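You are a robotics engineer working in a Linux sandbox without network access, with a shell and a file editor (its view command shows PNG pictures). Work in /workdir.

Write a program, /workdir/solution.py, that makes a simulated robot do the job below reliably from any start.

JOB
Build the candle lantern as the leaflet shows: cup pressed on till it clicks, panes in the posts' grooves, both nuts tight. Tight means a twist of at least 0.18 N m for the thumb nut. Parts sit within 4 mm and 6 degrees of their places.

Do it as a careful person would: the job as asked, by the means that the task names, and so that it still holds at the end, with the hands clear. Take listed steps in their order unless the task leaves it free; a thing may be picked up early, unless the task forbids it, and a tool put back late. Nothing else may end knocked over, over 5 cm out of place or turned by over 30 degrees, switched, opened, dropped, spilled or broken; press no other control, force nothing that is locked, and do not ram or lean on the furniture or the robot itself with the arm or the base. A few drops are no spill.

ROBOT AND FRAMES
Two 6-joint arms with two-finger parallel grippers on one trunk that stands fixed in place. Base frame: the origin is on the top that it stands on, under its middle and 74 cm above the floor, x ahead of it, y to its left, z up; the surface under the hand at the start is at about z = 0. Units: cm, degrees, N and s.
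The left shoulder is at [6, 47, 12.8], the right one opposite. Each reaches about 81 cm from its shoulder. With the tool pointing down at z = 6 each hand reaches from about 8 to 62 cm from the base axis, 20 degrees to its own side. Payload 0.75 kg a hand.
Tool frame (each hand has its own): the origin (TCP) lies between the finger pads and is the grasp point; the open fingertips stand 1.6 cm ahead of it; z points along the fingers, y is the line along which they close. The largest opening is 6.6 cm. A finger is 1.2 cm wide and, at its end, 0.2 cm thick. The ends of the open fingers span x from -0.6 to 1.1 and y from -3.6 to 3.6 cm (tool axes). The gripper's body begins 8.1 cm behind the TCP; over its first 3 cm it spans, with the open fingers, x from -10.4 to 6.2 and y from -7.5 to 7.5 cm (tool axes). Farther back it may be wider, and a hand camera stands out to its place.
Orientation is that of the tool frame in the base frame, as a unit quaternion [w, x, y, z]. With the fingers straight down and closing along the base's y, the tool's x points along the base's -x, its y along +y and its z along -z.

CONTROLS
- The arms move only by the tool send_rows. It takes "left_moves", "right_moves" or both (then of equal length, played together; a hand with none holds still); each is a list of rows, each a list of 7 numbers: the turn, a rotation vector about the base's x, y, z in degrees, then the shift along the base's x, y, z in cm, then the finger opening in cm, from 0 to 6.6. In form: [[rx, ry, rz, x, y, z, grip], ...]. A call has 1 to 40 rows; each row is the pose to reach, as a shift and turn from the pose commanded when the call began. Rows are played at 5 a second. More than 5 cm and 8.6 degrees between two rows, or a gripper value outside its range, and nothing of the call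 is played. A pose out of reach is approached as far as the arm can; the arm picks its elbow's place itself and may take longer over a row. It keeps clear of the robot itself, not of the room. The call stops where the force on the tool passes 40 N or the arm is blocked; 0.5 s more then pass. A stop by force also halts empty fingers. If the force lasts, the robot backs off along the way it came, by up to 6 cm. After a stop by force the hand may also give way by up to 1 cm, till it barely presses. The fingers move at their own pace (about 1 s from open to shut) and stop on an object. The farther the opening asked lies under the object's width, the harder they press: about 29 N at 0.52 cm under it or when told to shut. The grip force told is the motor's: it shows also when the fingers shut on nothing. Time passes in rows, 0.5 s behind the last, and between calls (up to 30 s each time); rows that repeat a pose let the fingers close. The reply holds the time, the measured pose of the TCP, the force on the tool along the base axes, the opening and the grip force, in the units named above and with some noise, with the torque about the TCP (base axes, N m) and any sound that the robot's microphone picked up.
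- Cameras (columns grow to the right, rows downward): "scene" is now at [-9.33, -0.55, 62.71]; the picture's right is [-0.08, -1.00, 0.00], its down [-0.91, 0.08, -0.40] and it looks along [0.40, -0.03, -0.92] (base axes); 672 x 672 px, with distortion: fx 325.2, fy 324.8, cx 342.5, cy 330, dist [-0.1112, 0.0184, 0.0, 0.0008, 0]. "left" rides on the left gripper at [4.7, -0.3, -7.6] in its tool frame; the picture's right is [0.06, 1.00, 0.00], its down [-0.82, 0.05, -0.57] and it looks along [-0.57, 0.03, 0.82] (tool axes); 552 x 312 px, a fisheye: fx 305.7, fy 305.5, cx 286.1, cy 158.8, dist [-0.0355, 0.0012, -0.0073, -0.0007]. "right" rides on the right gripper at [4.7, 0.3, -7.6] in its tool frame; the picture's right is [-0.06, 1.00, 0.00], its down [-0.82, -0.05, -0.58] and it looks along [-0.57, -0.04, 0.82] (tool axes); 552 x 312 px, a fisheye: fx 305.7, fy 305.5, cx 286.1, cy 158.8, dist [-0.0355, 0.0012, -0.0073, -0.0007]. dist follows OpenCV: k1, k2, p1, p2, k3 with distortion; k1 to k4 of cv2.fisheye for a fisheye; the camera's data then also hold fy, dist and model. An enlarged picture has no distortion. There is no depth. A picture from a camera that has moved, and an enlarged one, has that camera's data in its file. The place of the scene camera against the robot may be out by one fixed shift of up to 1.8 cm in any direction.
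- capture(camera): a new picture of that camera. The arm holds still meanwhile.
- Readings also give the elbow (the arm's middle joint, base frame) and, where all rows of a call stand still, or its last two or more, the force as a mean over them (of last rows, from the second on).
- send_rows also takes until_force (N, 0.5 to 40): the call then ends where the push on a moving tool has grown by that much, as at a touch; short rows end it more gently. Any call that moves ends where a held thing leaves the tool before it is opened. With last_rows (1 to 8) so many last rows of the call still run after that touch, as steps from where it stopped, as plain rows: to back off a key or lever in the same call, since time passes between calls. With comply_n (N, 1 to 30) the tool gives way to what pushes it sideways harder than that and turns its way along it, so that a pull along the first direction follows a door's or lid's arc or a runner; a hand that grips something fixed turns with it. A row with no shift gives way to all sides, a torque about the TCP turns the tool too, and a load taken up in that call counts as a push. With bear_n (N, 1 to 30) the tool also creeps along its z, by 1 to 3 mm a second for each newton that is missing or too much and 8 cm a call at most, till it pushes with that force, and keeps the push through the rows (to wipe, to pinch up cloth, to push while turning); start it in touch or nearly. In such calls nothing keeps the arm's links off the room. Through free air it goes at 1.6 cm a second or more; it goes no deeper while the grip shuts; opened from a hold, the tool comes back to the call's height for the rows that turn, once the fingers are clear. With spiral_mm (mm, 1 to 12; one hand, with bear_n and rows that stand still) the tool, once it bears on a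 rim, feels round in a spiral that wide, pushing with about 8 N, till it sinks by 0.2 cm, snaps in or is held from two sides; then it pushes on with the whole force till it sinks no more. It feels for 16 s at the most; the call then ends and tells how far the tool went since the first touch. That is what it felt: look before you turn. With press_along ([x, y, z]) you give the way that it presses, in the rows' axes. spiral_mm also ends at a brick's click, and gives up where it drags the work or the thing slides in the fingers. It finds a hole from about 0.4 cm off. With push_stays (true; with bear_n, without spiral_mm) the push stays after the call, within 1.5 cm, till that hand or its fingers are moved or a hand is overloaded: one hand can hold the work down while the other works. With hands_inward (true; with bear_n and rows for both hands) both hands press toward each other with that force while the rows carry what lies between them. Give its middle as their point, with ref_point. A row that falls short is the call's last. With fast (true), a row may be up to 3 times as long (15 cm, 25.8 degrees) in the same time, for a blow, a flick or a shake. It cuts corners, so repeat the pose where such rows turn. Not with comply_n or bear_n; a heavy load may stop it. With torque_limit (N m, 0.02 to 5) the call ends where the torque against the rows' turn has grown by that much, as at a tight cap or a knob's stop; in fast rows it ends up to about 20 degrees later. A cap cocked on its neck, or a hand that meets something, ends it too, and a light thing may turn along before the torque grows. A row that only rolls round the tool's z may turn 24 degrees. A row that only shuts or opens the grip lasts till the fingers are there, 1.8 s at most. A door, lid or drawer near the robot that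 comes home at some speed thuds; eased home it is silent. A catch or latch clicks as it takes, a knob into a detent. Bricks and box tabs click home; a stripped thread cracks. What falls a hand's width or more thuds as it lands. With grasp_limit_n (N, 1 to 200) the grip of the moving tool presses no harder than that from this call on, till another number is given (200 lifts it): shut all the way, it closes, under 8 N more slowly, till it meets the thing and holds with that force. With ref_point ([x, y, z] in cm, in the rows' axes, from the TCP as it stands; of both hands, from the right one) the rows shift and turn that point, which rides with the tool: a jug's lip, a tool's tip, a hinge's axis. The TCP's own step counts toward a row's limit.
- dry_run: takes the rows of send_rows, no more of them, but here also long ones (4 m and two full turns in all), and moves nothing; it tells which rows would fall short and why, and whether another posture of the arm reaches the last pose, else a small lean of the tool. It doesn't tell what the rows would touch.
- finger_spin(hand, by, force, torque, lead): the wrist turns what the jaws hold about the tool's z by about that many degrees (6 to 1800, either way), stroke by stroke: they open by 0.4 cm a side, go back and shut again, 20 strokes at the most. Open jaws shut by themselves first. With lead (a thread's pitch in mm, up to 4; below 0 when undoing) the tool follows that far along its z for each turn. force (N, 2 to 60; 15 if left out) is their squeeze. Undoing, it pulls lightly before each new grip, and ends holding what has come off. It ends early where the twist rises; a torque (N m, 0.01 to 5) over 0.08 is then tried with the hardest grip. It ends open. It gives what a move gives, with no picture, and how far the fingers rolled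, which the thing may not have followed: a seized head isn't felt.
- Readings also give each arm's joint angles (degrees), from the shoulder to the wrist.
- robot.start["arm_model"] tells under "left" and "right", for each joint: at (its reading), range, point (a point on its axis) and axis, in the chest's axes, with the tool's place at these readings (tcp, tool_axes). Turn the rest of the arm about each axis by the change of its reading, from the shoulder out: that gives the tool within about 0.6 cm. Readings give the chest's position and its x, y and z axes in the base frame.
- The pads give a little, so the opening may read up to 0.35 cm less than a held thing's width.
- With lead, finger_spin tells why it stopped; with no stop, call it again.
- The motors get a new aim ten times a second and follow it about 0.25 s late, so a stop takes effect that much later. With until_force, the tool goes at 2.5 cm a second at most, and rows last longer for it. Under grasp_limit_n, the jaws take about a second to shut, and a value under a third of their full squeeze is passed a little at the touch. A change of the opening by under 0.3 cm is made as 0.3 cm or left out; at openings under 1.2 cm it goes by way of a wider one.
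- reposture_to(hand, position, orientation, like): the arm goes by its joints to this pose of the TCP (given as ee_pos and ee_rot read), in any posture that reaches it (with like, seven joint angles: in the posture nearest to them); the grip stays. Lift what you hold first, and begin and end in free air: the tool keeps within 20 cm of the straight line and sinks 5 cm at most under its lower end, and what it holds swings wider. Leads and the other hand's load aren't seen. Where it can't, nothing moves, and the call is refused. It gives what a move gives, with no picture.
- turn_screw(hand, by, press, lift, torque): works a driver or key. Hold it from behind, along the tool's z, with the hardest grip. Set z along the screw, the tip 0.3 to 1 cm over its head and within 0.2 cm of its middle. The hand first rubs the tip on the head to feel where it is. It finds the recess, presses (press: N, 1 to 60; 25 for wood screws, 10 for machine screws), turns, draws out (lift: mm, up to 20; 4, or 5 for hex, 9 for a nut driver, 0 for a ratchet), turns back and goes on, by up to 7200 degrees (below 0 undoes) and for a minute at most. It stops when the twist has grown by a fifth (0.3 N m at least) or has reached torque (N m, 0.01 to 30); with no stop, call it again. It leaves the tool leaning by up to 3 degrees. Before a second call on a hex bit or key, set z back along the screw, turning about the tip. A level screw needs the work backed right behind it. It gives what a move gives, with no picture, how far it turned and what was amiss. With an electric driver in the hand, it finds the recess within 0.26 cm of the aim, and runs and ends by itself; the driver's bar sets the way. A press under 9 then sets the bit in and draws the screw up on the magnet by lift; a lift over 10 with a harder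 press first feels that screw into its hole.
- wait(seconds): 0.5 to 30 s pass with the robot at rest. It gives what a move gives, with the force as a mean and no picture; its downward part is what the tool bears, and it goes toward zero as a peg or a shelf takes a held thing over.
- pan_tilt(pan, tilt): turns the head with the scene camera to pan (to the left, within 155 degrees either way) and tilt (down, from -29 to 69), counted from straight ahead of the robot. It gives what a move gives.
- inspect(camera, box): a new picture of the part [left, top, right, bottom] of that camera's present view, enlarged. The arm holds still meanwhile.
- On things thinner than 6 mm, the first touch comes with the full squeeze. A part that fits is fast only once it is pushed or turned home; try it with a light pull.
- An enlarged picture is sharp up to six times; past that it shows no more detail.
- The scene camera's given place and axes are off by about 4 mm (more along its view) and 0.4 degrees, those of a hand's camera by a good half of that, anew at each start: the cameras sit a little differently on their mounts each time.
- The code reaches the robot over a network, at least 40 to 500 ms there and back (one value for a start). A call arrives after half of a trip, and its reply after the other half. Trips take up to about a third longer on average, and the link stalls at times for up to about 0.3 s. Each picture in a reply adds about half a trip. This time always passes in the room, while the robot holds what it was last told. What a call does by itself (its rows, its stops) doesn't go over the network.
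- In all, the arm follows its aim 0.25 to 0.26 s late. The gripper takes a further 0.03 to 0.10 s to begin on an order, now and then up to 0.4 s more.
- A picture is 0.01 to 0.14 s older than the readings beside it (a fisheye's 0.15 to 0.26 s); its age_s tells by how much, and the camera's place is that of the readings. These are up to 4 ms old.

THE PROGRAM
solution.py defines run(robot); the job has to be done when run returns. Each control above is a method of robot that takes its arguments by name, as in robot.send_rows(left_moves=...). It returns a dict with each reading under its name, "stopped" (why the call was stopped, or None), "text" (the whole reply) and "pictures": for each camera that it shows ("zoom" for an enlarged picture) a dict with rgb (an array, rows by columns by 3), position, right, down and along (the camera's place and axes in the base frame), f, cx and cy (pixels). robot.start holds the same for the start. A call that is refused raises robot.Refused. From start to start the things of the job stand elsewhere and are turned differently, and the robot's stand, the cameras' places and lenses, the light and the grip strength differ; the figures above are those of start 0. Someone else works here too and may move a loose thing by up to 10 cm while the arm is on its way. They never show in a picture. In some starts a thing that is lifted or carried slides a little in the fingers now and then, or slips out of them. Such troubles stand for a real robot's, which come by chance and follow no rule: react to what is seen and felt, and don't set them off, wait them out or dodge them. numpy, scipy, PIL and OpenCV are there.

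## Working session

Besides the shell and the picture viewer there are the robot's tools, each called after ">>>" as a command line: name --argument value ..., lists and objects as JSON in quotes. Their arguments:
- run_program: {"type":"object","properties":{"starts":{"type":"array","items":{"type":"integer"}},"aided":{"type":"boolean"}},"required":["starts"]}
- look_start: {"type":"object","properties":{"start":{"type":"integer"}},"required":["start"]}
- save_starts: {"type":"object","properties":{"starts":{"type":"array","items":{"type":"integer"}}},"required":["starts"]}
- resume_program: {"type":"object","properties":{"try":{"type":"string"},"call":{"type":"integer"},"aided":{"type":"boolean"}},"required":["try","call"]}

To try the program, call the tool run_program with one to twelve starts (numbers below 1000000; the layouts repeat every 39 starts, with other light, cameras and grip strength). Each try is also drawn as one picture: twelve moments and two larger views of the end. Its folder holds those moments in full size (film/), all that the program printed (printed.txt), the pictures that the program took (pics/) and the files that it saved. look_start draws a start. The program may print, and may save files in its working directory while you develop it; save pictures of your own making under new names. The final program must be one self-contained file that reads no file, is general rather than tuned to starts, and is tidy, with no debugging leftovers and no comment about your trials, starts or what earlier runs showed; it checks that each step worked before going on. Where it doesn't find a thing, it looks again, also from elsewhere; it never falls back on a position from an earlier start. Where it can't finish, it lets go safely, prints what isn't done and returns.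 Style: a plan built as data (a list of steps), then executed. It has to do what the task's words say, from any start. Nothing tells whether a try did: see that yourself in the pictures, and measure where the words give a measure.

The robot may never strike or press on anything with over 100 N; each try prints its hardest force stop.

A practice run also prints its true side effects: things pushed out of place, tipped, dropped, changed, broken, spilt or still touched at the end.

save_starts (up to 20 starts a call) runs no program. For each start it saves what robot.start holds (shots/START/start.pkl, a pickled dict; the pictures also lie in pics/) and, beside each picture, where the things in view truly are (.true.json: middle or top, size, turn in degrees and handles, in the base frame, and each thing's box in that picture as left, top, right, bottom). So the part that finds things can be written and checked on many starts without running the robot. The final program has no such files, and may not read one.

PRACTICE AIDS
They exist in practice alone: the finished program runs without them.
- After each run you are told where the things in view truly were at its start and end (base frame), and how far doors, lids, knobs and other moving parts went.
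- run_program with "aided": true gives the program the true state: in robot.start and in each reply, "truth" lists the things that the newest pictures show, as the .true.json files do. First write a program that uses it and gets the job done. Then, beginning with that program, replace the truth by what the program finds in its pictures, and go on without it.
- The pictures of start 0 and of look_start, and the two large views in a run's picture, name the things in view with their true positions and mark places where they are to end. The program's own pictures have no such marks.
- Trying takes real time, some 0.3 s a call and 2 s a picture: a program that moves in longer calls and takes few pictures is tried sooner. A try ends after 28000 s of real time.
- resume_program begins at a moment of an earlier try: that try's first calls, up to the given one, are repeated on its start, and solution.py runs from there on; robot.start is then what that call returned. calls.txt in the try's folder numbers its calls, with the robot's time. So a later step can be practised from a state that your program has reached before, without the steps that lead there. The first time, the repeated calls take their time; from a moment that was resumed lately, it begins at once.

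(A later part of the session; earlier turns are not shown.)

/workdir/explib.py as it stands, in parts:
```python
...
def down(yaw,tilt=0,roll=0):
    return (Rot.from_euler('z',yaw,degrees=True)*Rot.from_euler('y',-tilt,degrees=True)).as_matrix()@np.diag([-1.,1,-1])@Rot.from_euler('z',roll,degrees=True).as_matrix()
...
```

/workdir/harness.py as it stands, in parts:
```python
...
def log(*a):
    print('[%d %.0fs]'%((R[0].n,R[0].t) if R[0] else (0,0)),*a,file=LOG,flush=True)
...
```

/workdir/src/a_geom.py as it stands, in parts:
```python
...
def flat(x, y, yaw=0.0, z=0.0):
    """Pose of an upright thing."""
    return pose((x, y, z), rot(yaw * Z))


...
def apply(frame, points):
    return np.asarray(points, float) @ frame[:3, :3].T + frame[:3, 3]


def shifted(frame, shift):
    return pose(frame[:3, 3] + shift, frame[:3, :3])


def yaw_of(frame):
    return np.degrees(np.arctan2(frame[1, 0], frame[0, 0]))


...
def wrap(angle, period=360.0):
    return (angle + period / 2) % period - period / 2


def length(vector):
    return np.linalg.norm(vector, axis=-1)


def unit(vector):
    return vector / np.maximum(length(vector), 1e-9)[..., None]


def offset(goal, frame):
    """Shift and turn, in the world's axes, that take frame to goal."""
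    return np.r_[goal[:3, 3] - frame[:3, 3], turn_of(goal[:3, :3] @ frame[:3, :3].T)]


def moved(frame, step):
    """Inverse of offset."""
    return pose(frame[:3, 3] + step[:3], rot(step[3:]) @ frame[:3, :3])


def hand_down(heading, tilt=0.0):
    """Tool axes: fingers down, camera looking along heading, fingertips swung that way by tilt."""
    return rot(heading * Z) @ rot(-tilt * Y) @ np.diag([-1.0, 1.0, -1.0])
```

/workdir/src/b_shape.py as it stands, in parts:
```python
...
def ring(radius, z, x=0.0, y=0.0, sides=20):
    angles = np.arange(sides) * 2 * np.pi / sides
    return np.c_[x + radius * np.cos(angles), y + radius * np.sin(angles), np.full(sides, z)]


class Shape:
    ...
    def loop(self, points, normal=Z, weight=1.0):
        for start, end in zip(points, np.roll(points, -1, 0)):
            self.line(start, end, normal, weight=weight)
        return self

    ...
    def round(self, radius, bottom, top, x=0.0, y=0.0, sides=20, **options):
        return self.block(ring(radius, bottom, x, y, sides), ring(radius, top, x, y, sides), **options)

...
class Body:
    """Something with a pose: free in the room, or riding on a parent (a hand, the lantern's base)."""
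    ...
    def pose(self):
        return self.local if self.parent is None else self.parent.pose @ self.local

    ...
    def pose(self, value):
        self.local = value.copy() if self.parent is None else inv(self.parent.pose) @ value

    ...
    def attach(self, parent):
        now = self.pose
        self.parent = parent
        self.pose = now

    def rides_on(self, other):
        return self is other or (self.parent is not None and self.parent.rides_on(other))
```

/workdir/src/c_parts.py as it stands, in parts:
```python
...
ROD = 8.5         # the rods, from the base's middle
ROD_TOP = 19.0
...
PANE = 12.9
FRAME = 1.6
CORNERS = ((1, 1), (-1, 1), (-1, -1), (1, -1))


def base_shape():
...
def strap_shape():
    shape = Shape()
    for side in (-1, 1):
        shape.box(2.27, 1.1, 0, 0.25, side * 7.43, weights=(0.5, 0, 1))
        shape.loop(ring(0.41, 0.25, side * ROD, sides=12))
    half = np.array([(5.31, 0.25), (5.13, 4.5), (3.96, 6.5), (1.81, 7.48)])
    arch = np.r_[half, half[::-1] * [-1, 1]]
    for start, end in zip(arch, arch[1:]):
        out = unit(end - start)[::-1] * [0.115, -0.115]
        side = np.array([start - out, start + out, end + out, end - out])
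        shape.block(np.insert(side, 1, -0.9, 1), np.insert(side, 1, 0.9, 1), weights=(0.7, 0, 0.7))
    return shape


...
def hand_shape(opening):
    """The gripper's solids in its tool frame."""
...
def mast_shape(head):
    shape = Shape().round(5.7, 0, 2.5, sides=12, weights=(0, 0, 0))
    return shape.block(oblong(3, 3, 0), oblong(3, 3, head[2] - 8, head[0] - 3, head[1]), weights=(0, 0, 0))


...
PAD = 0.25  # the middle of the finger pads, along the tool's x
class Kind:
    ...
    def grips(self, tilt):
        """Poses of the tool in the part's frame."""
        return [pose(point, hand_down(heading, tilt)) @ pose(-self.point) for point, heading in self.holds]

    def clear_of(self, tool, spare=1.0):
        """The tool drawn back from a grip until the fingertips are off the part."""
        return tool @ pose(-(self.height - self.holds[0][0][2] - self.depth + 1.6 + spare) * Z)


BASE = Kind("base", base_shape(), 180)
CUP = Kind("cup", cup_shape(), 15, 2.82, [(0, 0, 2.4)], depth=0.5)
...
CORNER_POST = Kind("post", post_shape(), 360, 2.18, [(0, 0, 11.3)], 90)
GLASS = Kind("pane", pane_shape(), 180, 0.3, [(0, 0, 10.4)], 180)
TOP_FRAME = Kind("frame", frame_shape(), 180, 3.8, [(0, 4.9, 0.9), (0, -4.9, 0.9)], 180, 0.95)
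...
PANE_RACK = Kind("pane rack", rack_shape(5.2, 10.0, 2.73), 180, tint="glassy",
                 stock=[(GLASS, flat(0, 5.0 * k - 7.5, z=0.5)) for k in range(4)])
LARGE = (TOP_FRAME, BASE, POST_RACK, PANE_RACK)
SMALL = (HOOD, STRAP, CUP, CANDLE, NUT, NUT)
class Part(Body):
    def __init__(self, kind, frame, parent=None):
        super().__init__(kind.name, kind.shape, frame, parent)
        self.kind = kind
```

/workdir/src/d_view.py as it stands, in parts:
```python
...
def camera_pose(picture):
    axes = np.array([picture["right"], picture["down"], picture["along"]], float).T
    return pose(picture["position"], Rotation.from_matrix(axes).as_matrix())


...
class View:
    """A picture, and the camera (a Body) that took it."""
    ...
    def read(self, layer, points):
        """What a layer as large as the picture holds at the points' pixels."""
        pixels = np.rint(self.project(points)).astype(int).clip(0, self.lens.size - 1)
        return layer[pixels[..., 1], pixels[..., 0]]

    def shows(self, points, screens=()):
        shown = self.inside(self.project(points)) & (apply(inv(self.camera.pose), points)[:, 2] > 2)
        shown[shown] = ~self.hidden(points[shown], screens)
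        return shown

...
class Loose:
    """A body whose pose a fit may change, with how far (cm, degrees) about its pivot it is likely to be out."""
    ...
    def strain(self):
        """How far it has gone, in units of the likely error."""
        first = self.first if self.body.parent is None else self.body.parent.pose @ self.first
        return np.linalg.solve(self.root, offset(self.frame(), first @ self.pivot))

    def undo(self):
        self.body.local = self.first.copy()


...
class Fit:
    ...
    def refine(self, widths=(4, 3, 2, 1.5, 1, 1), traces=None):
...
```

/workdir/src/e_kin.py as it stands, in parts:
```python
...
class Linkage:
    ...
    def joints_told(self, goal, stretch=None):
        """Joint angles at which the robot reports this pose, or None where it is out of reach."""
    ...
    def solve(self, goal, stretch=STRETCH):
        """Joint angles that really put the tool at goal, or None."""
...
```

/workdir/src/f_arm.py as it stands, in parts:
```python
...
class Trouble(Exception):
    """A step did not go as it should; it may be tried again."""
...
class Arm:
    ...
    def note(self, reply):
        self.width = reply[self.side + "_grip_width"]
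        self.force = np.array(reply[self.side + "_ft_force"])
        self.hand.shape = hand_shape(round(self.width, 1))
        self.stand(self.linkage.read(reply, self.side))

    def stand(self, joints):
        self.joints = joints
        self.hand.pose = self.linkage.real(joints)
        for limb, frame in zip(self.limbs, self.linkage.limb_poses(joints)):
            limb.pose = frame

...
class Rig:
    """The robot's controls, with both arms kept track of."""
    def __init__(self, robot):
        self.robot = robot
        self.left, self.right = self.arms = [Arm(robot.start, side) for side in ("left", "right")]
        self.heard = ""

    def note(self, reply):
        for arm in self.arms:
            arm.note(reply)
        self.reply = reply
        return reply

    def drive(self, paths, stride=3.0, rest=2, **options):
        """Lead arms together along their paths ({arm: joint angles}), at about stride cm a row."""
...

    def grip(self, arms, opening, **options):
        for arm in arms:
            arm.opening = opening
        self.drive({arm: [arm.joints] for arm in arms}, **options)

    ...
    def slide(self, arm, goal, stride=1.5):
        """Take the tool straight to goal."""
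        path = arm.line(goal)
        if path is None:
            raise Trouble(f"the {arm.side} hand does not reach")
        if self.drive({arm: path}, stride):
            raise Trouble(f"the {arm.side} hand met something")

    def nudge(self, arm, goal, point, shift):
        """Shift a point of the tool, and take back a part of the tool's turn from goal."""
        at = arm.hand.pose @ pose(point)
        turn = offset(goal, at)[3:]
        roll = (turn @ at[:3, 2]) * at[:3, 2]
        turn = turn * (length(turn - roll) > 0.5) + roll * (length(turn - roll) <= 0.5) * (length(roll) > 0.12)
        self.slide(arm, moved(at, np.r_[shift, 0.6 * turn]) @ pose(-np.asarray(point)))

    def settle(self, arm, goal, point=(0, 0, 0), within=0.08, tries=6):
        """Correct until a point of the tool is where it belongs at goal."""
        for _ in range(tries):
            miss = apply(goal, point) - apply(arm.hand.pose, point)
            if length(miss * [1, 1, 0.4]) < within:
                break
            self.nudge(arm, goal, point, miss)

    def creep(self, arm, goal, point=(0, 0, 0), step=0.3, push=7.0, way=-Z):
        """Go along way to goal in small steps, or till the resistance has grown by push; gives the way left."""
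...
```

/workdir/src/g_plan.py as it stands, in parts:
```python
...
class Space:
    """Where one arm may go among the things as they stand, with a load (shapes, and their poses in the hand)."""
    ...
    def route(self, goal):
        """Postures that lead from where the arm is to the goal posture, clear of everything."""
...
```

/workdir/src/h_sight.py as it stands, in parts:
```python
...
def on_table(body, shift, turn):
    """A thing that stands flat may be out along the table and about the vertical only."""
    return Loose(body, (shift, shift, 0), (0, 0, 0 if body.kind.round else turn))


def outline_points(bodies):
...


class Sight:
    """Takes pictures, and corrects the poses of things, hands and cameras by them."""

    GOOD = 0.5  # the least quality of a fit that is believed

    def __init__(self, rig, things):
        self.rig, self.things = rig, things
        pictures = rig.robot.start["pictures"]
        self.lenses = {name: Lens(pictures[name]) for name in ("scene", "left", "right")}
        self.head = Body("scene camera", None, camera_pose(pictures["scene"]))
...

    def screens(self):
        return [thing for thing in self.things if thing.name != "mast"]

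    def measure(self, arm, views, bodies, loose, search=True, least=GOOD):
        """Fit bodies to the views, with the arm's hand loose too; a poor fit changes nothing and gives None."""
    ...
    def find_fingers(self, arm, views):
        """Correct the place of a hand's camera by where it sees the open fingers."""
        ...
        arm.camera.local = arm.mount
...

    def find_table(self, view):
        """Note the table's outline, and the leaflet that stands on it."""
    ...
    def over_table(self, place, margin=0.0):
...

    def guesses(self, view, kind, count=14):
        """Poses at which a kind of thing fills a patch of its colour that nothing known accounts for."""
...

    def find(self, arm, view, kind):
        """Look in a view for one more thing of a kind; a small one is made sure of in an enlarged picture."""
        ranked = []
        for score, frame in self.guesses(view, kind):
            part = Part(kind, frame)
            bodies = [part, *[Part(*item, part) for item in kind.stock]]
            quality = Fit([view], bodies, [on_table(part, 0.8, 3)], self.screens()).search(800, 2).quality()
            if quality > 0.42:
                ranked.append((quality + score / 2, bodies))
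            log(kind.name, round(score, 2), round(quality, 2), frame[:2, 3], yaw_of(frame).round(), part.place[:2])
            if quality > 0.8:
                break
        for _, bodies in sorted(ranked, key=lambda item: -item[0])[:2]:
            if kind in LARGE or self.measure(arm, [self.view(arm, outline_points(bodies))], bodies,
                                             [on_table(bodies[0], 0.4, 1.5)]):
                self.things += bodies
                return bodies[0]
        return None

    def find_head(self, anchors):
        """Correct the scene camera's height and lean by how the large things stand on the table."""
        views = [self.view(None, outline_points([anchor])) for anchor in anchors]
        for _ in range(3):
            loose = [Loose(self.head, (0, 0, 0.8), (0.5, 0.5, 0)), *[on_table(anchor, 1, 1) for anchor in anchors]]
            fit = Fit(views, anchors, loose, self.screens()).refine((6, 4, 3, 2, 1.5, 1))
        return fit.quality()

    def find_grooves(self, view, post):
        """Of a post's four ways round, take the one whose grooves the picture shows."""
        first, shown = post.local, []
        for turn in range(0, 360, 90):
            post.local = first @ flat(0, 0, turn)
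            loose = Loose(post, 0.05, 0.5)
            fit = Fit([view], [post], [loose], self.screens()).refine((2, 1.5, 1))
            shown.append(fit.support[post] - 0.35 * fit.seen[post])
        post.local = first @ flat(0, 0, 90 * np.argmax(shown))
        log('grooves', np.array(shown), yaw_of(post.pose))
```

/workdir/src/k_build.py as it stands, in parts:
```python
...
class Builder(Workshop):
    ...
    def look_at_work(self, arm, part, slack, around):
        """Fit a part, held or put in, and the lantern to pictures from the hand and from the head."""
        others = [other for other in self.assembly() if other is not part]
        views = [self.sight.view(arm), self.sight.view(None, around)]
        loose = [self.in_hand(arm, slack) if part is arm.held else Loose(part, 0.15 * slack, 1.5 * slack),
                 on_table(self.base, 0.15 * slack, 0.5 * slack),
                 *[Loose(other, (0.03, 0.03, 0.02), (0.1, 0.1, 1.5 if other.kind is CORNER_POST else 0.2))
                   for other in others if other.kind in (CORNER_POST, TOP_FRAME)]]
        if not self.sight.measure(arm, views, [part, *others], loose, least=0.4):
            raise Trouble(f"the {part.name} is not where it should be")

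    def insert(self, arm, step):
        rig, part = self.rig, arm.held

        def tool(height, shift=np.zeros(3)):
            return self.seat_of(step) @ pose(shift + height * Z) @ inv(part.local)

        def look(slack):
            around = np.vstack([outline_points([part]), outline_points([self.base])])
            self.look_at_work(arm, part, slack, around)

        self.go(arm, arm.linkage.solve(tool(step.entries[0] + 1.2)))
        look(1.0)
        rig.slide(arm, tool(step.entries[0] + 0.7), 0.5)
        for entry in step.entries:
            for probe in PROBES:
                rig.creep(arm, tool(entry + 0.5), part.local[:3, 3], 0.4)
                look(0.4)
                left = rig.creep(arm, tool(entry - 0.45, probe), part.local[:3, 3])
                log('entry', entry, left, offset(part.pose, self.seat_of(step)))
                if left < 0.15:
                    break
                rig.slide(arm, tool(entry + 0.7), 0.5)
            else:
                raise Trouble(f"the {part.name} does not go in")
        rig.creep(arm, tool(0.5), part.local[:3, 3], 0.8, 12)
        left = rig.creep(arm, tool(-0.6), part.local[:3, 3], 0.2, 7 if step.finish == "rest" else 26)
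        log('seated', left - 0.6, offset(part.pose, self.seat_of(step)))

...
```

```bash
cd /workdir && cp -r src src_old && python - <<'EOF'
p='src/c_parts.py'; s=open(p).read()
s=s.replace('''shape.box(2.27, 1.1, 0, 0.25, side * 7.43, weights=(0.5, 0, 1))
        shape.loop(ring(0.41, 0.25, side * ROD, sides=12))''','''shape.box(2.27, 1.1, 0, FOOT, side * 7.43, weights=(0.5, 0, 1))
        shape.loop(ring(0.41, FOOT, side * ROD, sides=12))''')
s=s.replace('''FRAME = 1.6
''','''FRAME = 1.6
FOOT = 0.28       # thickness of the strap's feet
PITCH = 0.1       # of the rods' thread
''')
s=s.replace('''    def __init__(self, kind, frame, parent=None):
        super().__init__(kind.name, kind.shape, frame, parent)''','''    def __init__(self, kind, frame=np.eye(4), parent=None):
        super().__init__(kind.name, kind.shape, frame, parent)''')
open(p,'w').write(s)

p='src/h_sight.py'; s=open(p).read()
a=s.index('    def find(self, arm, view, kind):'); b=s.index('    def find_head(')
s=s[:a]+'''    def find(self, arm, view, bodies):
        """Look in a view for a part and what rides on it; a small one is made sure of in an enlarged picture."""
        part, before, ranked = bodies[0], bodies[0].pose, []
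        for score, frame in self.guesses(view, part.kind):
            turns = round((yaw_of(before) - yaw_of(frame)) / part.kind.period)
            part.pose = frame @ flat(0, 0, turns * part.kind.period)
            quality = Fit([view], bodies, [on_table(part, 0.8, 3)], self.screens()).search(800, 2).quality()
            log(part.name, round(score, 2), round(quality, 2), frame[:2, 3], yaw_of(frame).round(), part.place[:2])
            if quality > 0.42:
                ranked.append((quality + score / 2, part.pose))
            if quality > 0.8:
                break
        for _, part.pose in sorted(ranked, key=lambda item: -item[0])[:2]:
            if part.kind in LARGE or self.measure(arm, [self.view(arm, outline_points(bodies))], bodies,
                                                  [on_table(part, 0.4, 1.5)]):
                return True
        part.pose = before
        return False

    def still_there(self, view, bodies):
        """Whether a view bears out a part where it stood, or hides it."""
        loose = on_table(bodies[0], 0.3, 1.0)
        fit = Fit([view], bodies, [loose], self.screens()).search(500, 2)
        shown = np.mean(view.shows(outline_points(bodies), set(self.screens()) - set(bodies)))
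        log('still', bodies[0].name, round(fit.quality(), 2), round(shown, 2), loose.strain()[:2] * 0.3)
        if shown < 0.5 or length(loose.strain()) < 1:
            loose.undo()
        return shown < 0.5 or fit.quality() > 0.45

'''+s[b:]
s=s.replace('''            loose = Loose(post, 0.05, 0.5)
            fit = Fit([view], [post], [loose], self.screens()).refine((2, 1.5, 1))
''','''            fit = Fit([view], [post], [Loose(post, 0.05, 0.5)], self.screens()).refine((2, 1.5, 1))
''')
open(p,'w').write(s)

p='src/f_arm.py'; s=open(p).read()
s=s.replace('''        self.force = np.array(reply[self.side + "_ft_force"])
''','''        self.force = np.array(reply[self.side + "_ft_force"])
        self.moment = np.array(reply[self.side + "_moment"])
''')
s=s.replace('''        self.heard = ""

    def note(self, reply):
        for arm in self.arms:
            arm.note(reply)
        self.reply = reply
        return reply
''','''        self.heard = ""

    def note(self, reply):
        for arm in self.arms:
            arm.note(reply)
        self.heard += str(reply.get("heard") or "")
        return reply
''')
open(p,'w').write(s)
EOF
cat > src/j_job.py <<'EOF'


# ---------------------------------------------------------------- knowing the table

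PARKED = np.array([0.0, -20.0, 80.0, 0.0, 120.0, 0.0])


def bearing_of(arm, place):
    outward = place - arm.linkage.shoulder
    return np.degrees(np.arctan2(outward[1], outward[0]))


class Workshop:
    """The robot, and what it knows of the table."""

    def __init__(self, robot):
        self.rig = Rig(robot)
        self.left, self.right = self.arms = self.rig.arms
        self.things = [*self.arm_bodies(), *[arm.pedestal for arm in self.arms]]
        self.sight = Sight(self.rig, self.things)
        self.things.append(Body("mast", mast_shape(self.sight.head.place)))
        self.kit = [Part(kind) for kind in LARGE + SMALL]
        self.kit += [Part(*item, rack) for rack in self.kit for item in rack.kind.stock]
        self.base = self.kit[LARGE.index(BASE)]

    def parts(self, *kinds):
        """The parts whose places are known."""
        return [part for part in self.kit if part in self.things and (part.kind in kinds or not kinds)]

    def missing(self, *kinds):
        return [part for part in self.kit
                if part not in self.things and part.parent is None and (part.kind in kinds or not kinds)]

    def family(self, part):
        return [part, *[other for other in self.kit if other is not part and other.rides_on(part)]]

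    def forget(self, part):
        self.things[:] = [thing for thing in self.things if not thing.rides_on(part)]

    def arm_bodies(self):
        return [body for arm in self.arms for body in (arm.hand, *arm.limbs)]

    def other(self, arm):
        return self.right if arm is self.left else self.left

    def space(self, arm, without=(), **options):
        return Space(arm, [thing for thing in self.things if thing not in without], **options)

    def go(self, arm, joints, stride=3.5):
        if joints is None:
            raise Trouble(f"the {arm.side} hand does not reach")
        self.rig.travel({arm: self.space(arm).route(joints)}, stride)

    def park(self, *arms):
        for arm in arms or self.arms:
            if np.abs(arm.joints - PARKED).max() > 4:
                self.go(arm, PARKED)

    def wake(self):
        """Take the hands up and aside, learn where their cameras sit, and turn the head to the table."""
        paths = {}
        for arm in self.arms:
            foot, outward = arm.linkage.shoulder * [1, 1, 0], (arm.hand.place - arm.linkage.shoulder) * [1, 1, 0]
            raised = arm.linkage.solve(pose(foot + outward * min(1, 41 / length(outward)) + 31 * Z, arm.hand.pose[:3, :3]))
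            paths[arm] = [arm.joints if raised is None else raised, PARKED]
        self.rig.travel(paths, 3.0)
        for arm in self.arms:
            self.sight.find_fingers(arm, [View(self.rig.robot.start["pictures"][arm.side], arm.camera),
                                          self.sight.view(arm)])
        self.sight.turn_head(0, 62)

    def survey(self):
        view = self.sight.view()
        if self.sight.table is None:
            self.sight.find_table(view)
        self.look_for(None, view, *LARGE)
        if self.sight.find_head(self.parts(*LARGE)) < self.sight.GOOD:
            raise Trouble("the large parts are not where they seemed")
        self.look_for(None, view)

    def look_for(self, arm, view, *kinds):
        for part in self.missing(*kinds):
            if self.sight.find(arm, view, self.family(part)):
                self.things += self.family(part)

    def look_round(self):
        """Check that the things stand where they stood, and look for those that do not."""
        view = self.sight.view()
        for part in self.parts():
            if part.parent is None and not self.sight.still_there(view, self.family(part)):
                self.forget(part)
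        self.look_for(None, view)

    def search(self, *kinds):
        """Look for missing parts: with the head, then with each hand's camera from above."""
        if self.missing(*kinds):
            self.park()
            self.look_round()
        for x, y in ((50, -20), (30, -42), (50, -42), (20, -14), (50, 28), (48, 6), (22, 22)):
            if self.missing(*kinds):
                arm = self.left if y > 0 else self.right
                self.park(self.other(arm))
                for joints in self.viewpoints(arm, np.array([x, y, 0.0]), [0], (-15, 0, 15, 30)):
                    self.go(arm, joints)
                    self.look_for(arm, self.sight.view(arm))

    def viewpoints(self, arm, target, rolls, tilts=(10, 25, 40, 55)):
        """Postures from which the arm's camera looks at a point, one for each roll of the tool."""
        space, bearing = self.space(arm), bearing_of(arm, target)
        for roll in rolls:
            for tilt, distance in product(tilts, (32, 36, 40)):
                axes = hand_down(bearing, tilt) @ rot(roll * Z)
                place = target - axes @ (distance * np.array([-0.45, 0, 0.89]) + arm.mount[:3, 3])
                joints = arm.linkage.solve(pose(place, axes))
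                if place[2] > 16 and space.clearance(joints) >= FAR - 0.5:
                    yield joints
                    break

    def calibrate(self):
        """Learn the errors of both arms by looking, from several sides, at large things whose poses are known."""
        for arm in self.arms:
            self.park(self.other(arm))
            anchors = sorted(self.parts(BASE, TOP_FRAME, PANE_RACK), key=lambda part: (
                part is not self.base, length(part.place - arm.linkage.shoulder)))
            looks = 0
            for anchor, rolls in zip(anchors, ((0, -80, 80, 160), (0, 90))):
                for joints in self.viewpoints(arm, anchor.place + 3 * Z, rolls):
                    self.go(arm, joints)
                    looks += bool(self.sight.measure(arm, [self.sight.view(arm)], [anchor], [on_table(anchor, 0.05, 0.1)]))
            if looks < 4:
                raise Trouble(f"the {arm.side} camera does not see the parts where the head saw them")
        shift = np.mean([arm.linkage.errors[10:13] for arm in self.arms], 0) * [1, 1, 0]
        for body in (self.sight.head, *[thing for thing in self.things if thing.name == "leaflet"], *self.kit):
            if body.parent is None:
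                body.pose = shifted(body.pose, -shift)
        for arm in self.arms:
            arm.linkage.errors[10:13] -= shift
            arm.stand(arm.joints)
EOF
cat > src/k_move.py <<'EOF'


# ---------------------------------------------------------------- moving parts about

TILTS = (0, 15, -15, 30, -30, 42)


class Way:
    """How a part gets somewhere: by which arm, with which pose of the tool on it, and to which pose."""

    def __init__(self, cost, part, arm, grip, goal):
        self.cost, self.part, self.arm, self.grip, self.goal = cost, part, arm, grip, goal


def cheapest(ways):
    return min((way for way in ways if way and way.cost < np.inf), key=lambda way: way.cost, default=None)


def stretch(arm, points):
    """How far the wrist is from the shoulder when the fingers point straight down at the points."""
    return length(points + arm.linkage.lengths[2] * Z - arm.linkage.shoulder)


class Mover(Workshop):

    def grip_cost(self, space, kind, tool, rise):
        """How awkward it is to have the tool at a part, and to come and go there; infinite where it cannot be."""
        postures = []
        for frame in (tool, kind.clear_of(tool, 1.5), shifted(tool, rise * Z)):
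            postures.append(space.linkage.solve(frame))
            if postures[-1] is None or abs(postures[-1][5] - postures[0][5]) > 45:
                return np.inf
        clearance = min(space.clearance(joints, table=False) for joints in postures)
        if clearance < 0.3 or apply(tool, space.hand.cloud)[:, 2].min() < 0.1:
            return np.inf
        return 1 / clearance + (postures[0][5] / 180)**2 + (postures[0][3] / 45)**2

    def way(self, part, goal, rise=2.5, tilts=(0,), arms=None):
        """The best way to take a part from where it stands to goal, turned any way that looks the same."""
        kind, ways = part.kind, []
        for arm in arms or self.arms:
            space, costs = self.space(arm, [part, *self.arm_bodies()], opening=kind.opening), {}

            def cost(tool, height):
                key = (np.round(tool, 2) + 0.0).tobytes()
                if key not in costs:
                    costs[key] = self.grip_cost(space, kind, tool, height)
                return costs[key]

            for tilt in tilts:
                for grip in kind.grips(tilt):
                    taking = cost(part.pose @ grip, self.lift_for(part)) + (tilt / 20)**2
                    for turn in np.arange(0, 360, kind.period) if taking < np.inf else ():
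                        turned = goal @ flat(0, 0, turn)
                        ways.append(Way(taking + cost(turned @ grip, rise), part, arm, grip, turned))
                if cheapest(way for way in ways if way.arm is arm):
                    break
        return cheapest(ways)

    def lift_for(self, part):
        return 2.5 if part.parent is None else 3.5

    # ------------------------------------------------------------ taking and letting go

    def spot(self, arm, part, shift):
        """Look with an arm's camera at a part that stands on the table or in a rack."""
        if part.parent is None:
            bodies, loose = self.family(part), [on_table(part, shift, 4 * shift)]
        else:
            bodies, loose = [part, part.parent], [Loose(part, 0.05, 1.0), on_table(part.parent, shift / 2, shift)]
        if not self.sight.measure(arm, [self.sight.view(arm)], bodies, loose):
            raise Trouble(f"the {part.name} is not where it was")

    def hover(self, arm, tools):
        """Go to the first of these poses that is in reach and clear of things."""
        self.park(self.other(arm))
        space = self.space(arm)
        postures = [arm.linkage.solve(tool) for tool in tools]
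        self.go(arm, next((joints for joints in postures if space.clearance(joints) > 0.5), postures[-1]))

    def pick(self, way):
        part, arm, grip = way.part, way.arm, way.grip
        kind, rig = part.kind, self.rig
        arm.opening = kind.opening
        self.hover(arm, [kind.clear_of(part.pose @ grip, spare) for spare in (4.5, 3.0, 1.5)])
        self.spot(arm, part, 0.6)
        rig.slide(arm, kind.clear_of(part.pose @ grip, 0.5))
        rig.settle(arm, kind.clear_of(part.pose @ grip, 0.5), within=0.15)
        self.spot(arm, part, 0.15)
        tool = part.pose @ grip
        rig.slide(arm, tool @ pose(-0.8 * Z), 1.0)
        if rig.creep(arm, tool, step=0.4, way=tool[:3, 2]) > 0.4:
            raise Trouble(f"the fingers do not get round the {part.name}")
        rig.settle(arm, tool, within=0.1)
        rig.grip([arm], 0.0)
        if abs(arm.width - kind.width + 0.1) > 0.4:
            raise Trouble(f"the fingers missed the {part.name}")
        lift, held_at = self.lift_for(part), pose(kind.point)
        slack = offset(inv(arm.hand.pose) @ part.pose @ grip @ held_at, held_at) * [1, 0, 1, 0, 1, 0]
        part.parent, arm.held = arm.hand, part
        part.local = moved(held_at, slack) @ inv(held_at) @ inv(grip)
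        rig.slide(arm, shifted(arm.hand.pose, lift * Z), 0.8)

    def in_hand(self, arm, slack=1.0):
        """The held part, as loose as the fingers leave it."""
        part = arm.held
        pivot = apply(inv(part.local), part.kind.point)
        return Loose(part, np.array([0.15, 0.04, 0.15]) * slack, np.array([0.4, 1.5, 0.4]) * slack, pivot,
                     arm.hand.pose[:3, :3])

    def release(self, arm, parent=None):
        part = arm.held
        part.attach(parent)
        arm.held = None
        self.rig.grip([arm], part.kind.opening)
        self.rig.slide(arm, part.kind.clear_of(arm.hand.pose), 1.0)

    def put_down(self, arm, goal):
        part = arm.held

        def tool(height):
            return shifted(goal, height * Z) @ inv(part.local)

        self.hover(arm, [tool(2.5)])
        views = [self.sight.view(arm), self.sight.view(None, outline_points([part]))]
        self.sight.measure(None, views, [part], [self.in_hand(arm, 2.0)], least=0.4)
        self.rig.slide(arm, tool(0.8))
        self.rig.creep(arm, tool(-1.0), part.local[:3, 3], 0.25)
        self.release(arm)
        part.pose = flat(*part.place[:2], yaw_of(part.pose))
        self.spot(arm, part, 0.3)

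    # ------------------------------------------------------------ making room

    def free_spots(self, part, arm, keep_out=()):
        """Poses on the table where a part is in nobody's way and within an arm's easy reach, nearest first."""
        middle = np.mean([one.linkage.shoulder for one in self.arms], 0) * [1, 1, 0] + 13 * X
        places = np.mgrid[8:52:2.0, -50:50:2.0, 0:1].reshape(3, -1).T
        reach = stretch(arm, places + (part.kind.height + 5) * Z)
        easy = (reach < 57) & (length((places - arm.linkage.shoulder)[:, :2]) > 24)
        costs = length(places - part.place) + 2 * (20 - length(places - middle)).clip(0) + 3 * (reach - 53).clip(0)
        others = [(thing.shape, thing.pose) for thing in self.things if thing not in (part, *self.arm_bodies())]
        others += [(BASE.shape, frame) for frame in keep_out]
        for place in places[easy][np.argsort(costs[easy])]:
            for turn in [0] if part.kind.round else (0, 45, 90, 135):
                frame = flat(*place[:2], yaw_of(part.pose) + turn)
                if self.sight.over_table(place, 8) and all(gap(part.shape, frame, *other) > 2.9 for other in others):
                    yield frame
                    break

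    def shift_for(self, part, arm, keep_out=()):
        """The way to a free spot from which an arm can take a part with its fingers straight down."""
        start, tried = part.pose, []
        for goal in self.free_spots(part, arm, keep_out):
            if any(length(goal[:3, 3] - place) < 3.5 for place in tried):
                continue
            tried.append(goal[:3, 3])
            part.pose = goal
            onward = self.way(part, goal, arms=[arm])
            part.pose = start
            way = onward and onward.cost < 3 and self.way(part, goal, tilts=TILTS)
            if way or len(tried) == 25:
                return way
        return None

    def shift(self, part, arm, keep_out=()):
        way = self.shift_for(part, arm, keep_out)
        if not way:
            raise Trouble(f"there is no way to move the {part.name}")
        log('SHIFT', part.name, way.arm.side, round(way.cost, 1), part.place, way.goal[:3, 3])
        self.pick(way)
        self.put_down(way.arm, way.goal)

    # ------------------------------------------------------------ moving the base

    def carry_base(self, carry):
        rig, base = self.rig, self.base
        for arm in self.arms:
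            arm.opening = 3.0
            self.go(arm, arm.linkage.solve(carry.tool(arm, base.pose) @ pose(-5.5 * Z)))
            self.spot(arm, base, 0.3)
        for arm in self.arms:
            self.spot(arm, base, 0.2)
            rig.slide(arm, carry.tool(arm, base.pose))
            rig.settle(arm, carry.tool(arm, base.pose), within=0.1)
        rig.grip(self.arms, 0.0)
        if any(abs(arm.width - 0.5) > 0.3 for arm in self.arms):
            raise Trouble("the fingers missed a rod")
        poses, paths = carry.poses(), {}
        for arm in self.arms:
            slack = inv(carry.tool(arm, poses[0])) @ arm.hand.pose
            paths[arm] = [arm.linkage.solve(carry.tool(arm, frame) @ slack, 60) for frame in poses[1:]]
            if any(joints is None for joints in paths[arm]):
                raise Trouble(f"the {arm.side} hand does not reach")
        for leg, stride, end in ((slice(1), 0.5, 1), (slice(1, -1), 1.2, -2), (slice(-1, None), 0.4, -1)):
            rig.travel({arm: path[leg] for arm, path in paths.items()}, stride)
            base.pose = poses[end]
        rig.travel({arm: path[-1:] for arm, path in paths.items()})
        rig.grip(self.arms, 3.0)
        rig.travel({arm: [arm.linkage.solve(arm.hand.pose @ pose(-5.5 * Z))] for arm in self.arms}, 1.0)
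        if not self.sight.measure(None, [self.sight.view(None, outline_points([base]))], self.family(base),
                                  [on_table(base, 0.5, 2)]):
            raise Trouble("the base is not where it was put")


class Carry:
    """A way for both hands to carry the base, each by the top of a rod, to another site."""

    def __init__(self, shop, site, side, turn, tilts, lift, turning):
        self.shop, self.site, self.turn, self.lift, self.turning = shop, site, turn, lift, turning
        self.sides, self.tilts = dict(zip(shop.arms, (side, -side))), dict(zip(shop.arms, tilts))

    @classmethod
    def options(cls, shop, site):
        """The left hand takes the rod that ends up on its side."""
        turns = [(side, yaw_of(site) % 180 - 90 - wrap(yaw_of(shop.base.pose) - 90 * side)) for side in (1, -1)]
        for lift, (side, turn), turning, tilts in product(
                (1.5, 3.5, 6.0), sorted(turns, key=lambda item: abs(item[1])), ((0, 1), (0.5, 1), (0, 0.5)),
                ((35, 35), (35, 55), (55, 35), (55, 55), (55, 70), (70, 55))):
            if abs(turn) < 130:
                yield cls(shop, site, side, turn, tilts, lift, turning)

    def poses(self):
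        start = self.shop.base.pose
        shift, (early, late) = self.site[:3, 3] - start[:3, 3], self.turning
        shares = np.linspace(0, 1, int(length(shift) / 2.5 + abs(self.turn) / 10) + 2)
        turns = self.turn * np.clip((shares - early) / (late - early), 0, 1)
        high = [moved(start, np.r_[shift * share + self.lift * Z, turn * Z]) for share, turn in zip(shares, turns)]
        return [start, *high, shifted(high[-1], -self.lift * Z)]

    def tool(self, arm, base_pose):
        place = apply(base_pose, (self.sides[arm] * ROD, 0, ROD_TOP - 1.5))
        return pose(place, hand_down(bearing_of(arm, place), self.tilts[arm])) @ pose((-PAD, 0, -0.2))

    def in_the_way(self):
        """The things that the base would come too near."""
        shop, poses = self.shop, self.poses()
        found = []
        for thing in shop.things:
            if thing not in shop.arm_bodies() and not thing.rides_on(shop.base):
                gaps = [gap(BASE.shape, frame, thing.shape, thing.pose) for frame in poses]
                if gaps[-1] < 1.3 or min(gaps[2:-1]) < min(1.2, gaps[1] - 0.05):
                    found.append(thing)
        return found

    def in_reach(self, without=()):
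        shop, poses, hand = self.shop, self.poses(), hand_shape(3.0)
        tools = [[self.tool(arm, frame) for arm in shop.arms] for frame in poses]
        tools += [[tool @ pose(-5.5 * Z) for tool in pair] for pair in (tools[0], tools[-1])]
        if any(arm.linkage.joints_told(tool, 57.5) is None for pair in tools for arm, tool in zip(shop.arms, pair)):
            return False
        load = shop.family(shop.base)
        if any(gap(hand, tool, thing.shape, frame @ thing.local) < 0.5
               for frame, pair in zip([*poses, poses[0], poses[-1]], tools) for tool in pair for thing in load[1:]):
            return False
        spaces = [shop.space(arm, [*load, *without, *shop.arm_bodies()], opening=3.0) for arm in shop.arms]
        return (all(gap(hand, left, hand, right) > 1.5 for left, right in tools)
                and all(space.clearance(space.linkage.solve(tool)) > 1.0
                        for pair in tools for space, tool in zip(spaces, pair)))
EOF
git rm -q --cached src/k_build.py 2>/dev/null; rm src/k_build.py
cat > src/l_build.py <<'EOF'


# ---------------------------------------------------------------- building

class Seat:
    """A part's place on the base, and the heights over it at which the part has to find its way in."""

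    def __init__(self, name, kind, frame, entries, guides=()):
        self.name, self.kind, self.frame, self.entries = name, kind, frame, entries
        self.guides = guides  # other seats, each with a point of its part that leads into this one
        self.part, self.turn = None, np.eye(4)
        self.rise = entries[0] + 1.2

    def grip_points(self, site):
        """Where the tool may be when it holds a part ready over the seat."""
        points = np.unique([point for point, _ in self.kind.holds], axis=0)
        return apply(site @ self.frame, points) + (self.kind.depth + self.rise) * Z


PROBES = 0.09 * np.array([(0, 0, 0), (0, 0, 0), (0, 1, 0), (0, -1, 0), (1, 0, 0), (-1, 0, 0), (1, 1, 0), (-1, -1, 0)])
TIGHT = 0.27  # N m, as read


class Builder(Mover):

    def __init__(self, robot):
        super().__init__(robot)
        self.seated = []

    def spare(self, kind):
        """The known parts of a kind that are not built in yet."""
        return [part for part in self.parts(kind) if part not in self.seated]

    def lift_for(self, part):
        if part.parent is self.base:
            return max(2.5, {GLASS: 18.0, CORNER_POST: 5.0}.get(part.kind, 0) - part.place[2])
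        return super().lift_for(part)

    # ------------------------------------------------------------ a site for the base

    def arms_for(self, seat, site, limit):
        return [arm for arm in self.arms if 30 < stretch(arm, seat.grip_points(site)).min() < limit]

    def site_cost(self, site, seats, limit=57.8):
        """How many parts would have to change hands with the base at a site; infinite where a seat is out of reach."""
        cost = 0.0
        for seat in seats:
            arms, parts = self.arms_for(seat, site, limit), self.spare(seat.kind)
            if not arms:
                return np.inf
            if parts and all(stretch(arm, part.place + 6 * Z) > 58 for arm in arms for part in parts):
                cost += np.inf if seat.kind in (CORNER_POST, GLASS) else 3.0 if seat.kind is TOP_FRAME else 1.0
        return cost

    def reaches(self, site, seats):
        """Whether the hands have room at all these seats with the base at a site."""
        start, self.base.pose = self.base.pose, site
        loose = [part for part in self.parts() if part.kind in SMALL and part.parent is None]
        try:
            for seat in seats:
                tools = [site @ seat.frame @ flat(0, 0, turn) @ grip for grip in seat.kind.grips(0)
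                         for turn in ([0] if len(seat.kind.holds) > 4 else np.arange(0, 360, seat.kind.period))]
                spaces = [self.space(arm, loose + self.arm_bodies(), opening=seat.kind.opening)
                          for arm in self.arms_for(seat, site, 59)]
                if not any(self.grip_cost(space, seat.kind, tool, seat.rise) < 3 for space in spaces for tool in tools):
                    return False
            return True
        finally:
            self.base.pose = start

    def sites(self, seats):
        """Sites from which the seats can be filled, those that make the least work first."""
        others = [thing for thing in self.things if thing not in self.arm_bodies() and not thing.rides_on(self.base)]
        ranked = []
        for x, y, yaw in product(np.arange(15, 42, 1.5), np.arange(-24, 24, 1.5), range(15, 180, 15)):
            site = flat(x, y, yaw)
            cost = self.site_cost(site, seats)
            for thing in others if cost < np.inf else ():
                room = gap(BASE.shape, site, thing.shape, thing.pose)
                movable = isinstance(thing, Part) and thing.kind in SMALL
                cost += (FAR - room) / 20 if room > (1.4 if movable else 2.5) else 1.0 if movable else np.inf
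            if cost < np.inf:
                turn = abs(wrap(yaw - yaw_of(self.base.pose), 180))
                ranked.append((cost + length(site[:3, 3] - self.base.place) / 100 + turn / 400, x, y, yaw))
        taken = []
        for _, *site in sorted(ranked):
            if all(length(np.subtract(site, other) * [1, 1, 0.1]) > 2.5 for other in taken):
                taken.append(site)
                yield flat(*site)

    def best_carry(self, site):
        """The carry to a site with the least to clear away, and what that is."""
        best, paths = (np.inf, None, None), {}
        for carry in Carry.options(self, site):
            path = carry.lift, carry.turn, carry.turning
            if path not in paths:
                paths[path] = carry.in_the_way()
            blocking = paths[path]
            cost = len(blocking) + carry.lift / 5
            if (cost < best[0] and all(isinstance(thing, Part) and thing.kind in SMALL for thing in blocking)
                    and carry.in_reach(blocking)):
                best = cost, carry, blocking
        return best

    def place_base(self, seats):
        """Bring the base to where the hands can fill these seats from straight above."""
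        self.search(*LARGE)
        seats = [seat for seat in seats if seat.part is None]
        if self.site_cost(self.base.pose, seats, 58.5) < 3 and self.reaches(self.base.pose, seats):
            return
        carries = []
        for count, site in enumerate(self.sites(seats)):
            cost, carry, blocking = self.best_carry(site) if self.reaches(site, seats) else (np.inf, None, None)
            if carry:
                carries.append((cost + self.site_cost(site, seats) + count / 20, count, carry, blocking))
            if len(carries) == 3 or count == 30:
                break
        if not carries:
            raise Trouble("the base cannot be brought within reach")
        cost, _, carry, blocking = min(carries)
        log('CARRY', round(cost, 1), carry.site[:2, 3], yaw_of(carry.site).round(), round(carry.turn), carry.lift, list(carry.tilts.values()), [b.name for b in blocking])
        for part in sorted(blocking, key=lambda part: -part.kind.height):
            wanted = [arm for seat in seats if seat.kind is part.kind for arm in self.arms_for(seat, carry.site, 58)]
            nearest = min(wanted or [self.glazier()], key=lambda arm: length(part.place - arm.linkage.shoulder))
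            self.shift(part, nearest, carry.poses())
        self.park()
        self.carry_base(carry)

    def glazier(self):
        """The arm by the pane rack, which also does most of the steps after the panes."""
        return min(self.arms, key=lambda arm: length(self.parts(PANE_RACK)[0].place - arm.linkage.shoulder))

    # ------------------------------------------------------------ putting a part in

    def pose_of(self, seat):
        """A seat's pose in the room, shifted and turned along with the parts that lead into it."""
        frame = seat.frame
        if seat.guides:
            drawn = np.array([apply(guide.frame @ guide.turn, point) for guide, point in seat.guides])
            found = np.array([apply(guide.part.local, point) for guide, point in seat.guides])
            turn = np.degrees(np.cross(unit(drawn[1] - drawn[0]), unit(found[1] - found[0]))[2])
            frame = moved(frame, np.r_[(found - drawn).mean(0)[:2], 0, 0, 0, turn])
        return self.base.pose @ frame @ seat.turn

    def look_at_work(self, arm, part, slack):
        """Fit a part, held or put in, and the lantern to pictures from the hand and from the head."""
        others = [other for other in self.family(self.base) if other is not part]
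        deck = [other for other in others if other.kind is TOP_FRAME] or [self.base]
        views = [self.sight.view(arm), self.sight.view(None, outline_points([part, *deck]))]
        if part is arm.held and slack >= 1:
            self.sight.measure(None, views, [part], [self.in_hand(arm, 3.0)], least=0.4)
        loose = [self.in_hand(arm, slack) if part is arm.held else Loose(part, 0.15 * slack, 1.5 * slack),
                 on_table(self.base, 0.15 * slack, 0.5 * slack),
                 *[Loose(other, (0.03, 0.03, 0.02), (0.1, 0.1, 1.5 if other.kind is CORNER_POST else 0.2))
                   for other in others if other.kind in (CORNER_POST, TOP_FRAME)]]
        if not self.sight.measure(arm, views, [part, *others], loose, least=0.4):
            raise Trouble(f"the {part.name} or the lantern is not where it should be")

    def fetch(self, seat):
        """Get a part for a seat into a hand that reaches the seat; gives that arm."""
        if not self.spare(seat.kind):
            self.search(seat.kind)
        for _ in range(3):
            parts = self.spare(seat.kind)
            if not parts:
                raise Trouble(f"no {seat.kind.name} is to be seen")
            way = cheapest(self.way(part, self.base.pose @ seat.frame, seat.rise) for part in parts)
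            if way:
                log('WAY', seat.name, way.arm.side, round(way.cost, 1))
                seat.turn = inv(self.base.pose @ seat.frame) @ way.goal
                self.pick(way)
                return way.arm
            arms = self.arms_for(seat, self.base.pose, 59)
            if not arms or parts[0].parent is not None:
                break
            arm, part = min(product(arms, parts), key=lambda pair: stretch(pair[0], pair[1].place))
            self.shift(part, arm)
        raise Trouble(f"there is no way to bring the {seat.kind.name} to its seat")

    def insert(self, arm, seat):
        """Lower the held part through the seat's entries, feeling for them, until it rests."""
        rig, part = self.rig, arm.held

        def tool(height, shift=np.zeros(3)):
            return self.pose_of(seat) @ pose(shift + height * Z) @ inv(part.local)

        self.hover(arm, [tool(seat.rise + more) for more in (0.8, 0)])
        self.look_at_work(arm, part, 1.0)
        rig.slide(arm, tool(seat.entries[0] + 0.7), 0.5)
        for entry in seat.entries:
            for probe in PROBES:
                rig.creep(arm, tool(entry + 0.5), part.local[:3, 3], 0.4)
                self.look_at_work(arm, part, 0.4)
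                left = rig.creep(arm, tool(entry - 0.45, probe), part.local[:3, 3])
                log('entry', entry, left, offset(part.pose, self.pose_of(seat)))
                if left < 0.15:
                    break
                rig.slide(arm, tool(entry + 0.7), 0.5)
            else:
                raise Trouble(f"the {part.name} does not go in")
        rig.creep(arm, tool(0.5), part.local[:3, 3], 0.8, 12)
        left = rig.creep(arm, tool(-0.6), part.local[:3, 3], 0.2)
        log('seated', left - 0.6, offset(part.pose, self.pose_of(seat)))

    def click_home(self, arm):
        """Press the held part down, harder and harder, till it clicks."""
        rig, tool, free = self.rig, arm.hand.pose, arm.play.bands
        rig.heard = ""
        for _ in range(30):
            if "snap" in rig.heard or "click" in rig.heard:
                arm.play.bands = free
                return
            if arm.force[2] > 32 or tool[2, 3] - arm.hand.place[2] > 1.6:
                break
            rig.nudge(arm, tool, (0, 0, 0), 0.3 * (tool[:3, 3] - arm.hand.place) * [1, 1, 0] - 0.2 * Z)
            log('press', arm.force, tool[:3, 3] - arm.hand.place)
        arm.play.bands = free
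        raise Trouble(f"the {arm.held.name} does not click")

    def install(self, seat):
        holding = [arm for arm in self.arms if arm.held and arm.held.kind is seat.kind]
        arm = holding[0] if holding else self.fetch(seat)
        part = arm.held
        self.insert(arm, seat)
        if seat.kind is CUP:
            self.click_home(arm)
            part.pose = self.pose_of(seat)
        self.release(arm, self.base)
        self.look_at_work(arm, part, 1.0)
        miss = offset(part.pose, self.pose_of(seat))
        log('DONE', seat.name, miss)
        if length(miss[:3]) > 0.35 or length(miss[3:5] if part.kind.round else miss[3:]) > 5:
            raise Trouble(f"the {part.name} does not sit right")
        seat.part = part
        self.seated.append(part)
EOF
python - <<'EOF'
p='/workdir/src/f_arm.py'; s=open(p).read()
s=s.replace('''    def grip(self, arms''','''    def travel(self, paths, stride=3.0):
        if self.drive(paths, stride):
            raise Trouble("a move was cut short")

    def grip(self, arms''')
s=s.replace('''        if self.drive({arm: path}, stride):
            raise Trouble(f"the {arm.side} hand met something")
''','''        self.travel({arm: path}, stride)
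''')
open(p,'w').write(s)
p='/workdir/src/h_sight.py'; s=open(p).read()
s=s.replace('''    def screens(self):''','''    def turn_head(self, pan, tilt):
        self.rig.note(self.rig.robot.pan_tilt(pan=pan, tilt=tilt))
        self.head.pose = camera_pose(self.rig.robot.capture(camera="scene")["pictures"]["scene"])

    def screens(self):''')
open(p,'w').write(s)
EOF
grep -n "heard" runs/019_start5/calls.txt | head -3
```

```text
(no output)
```

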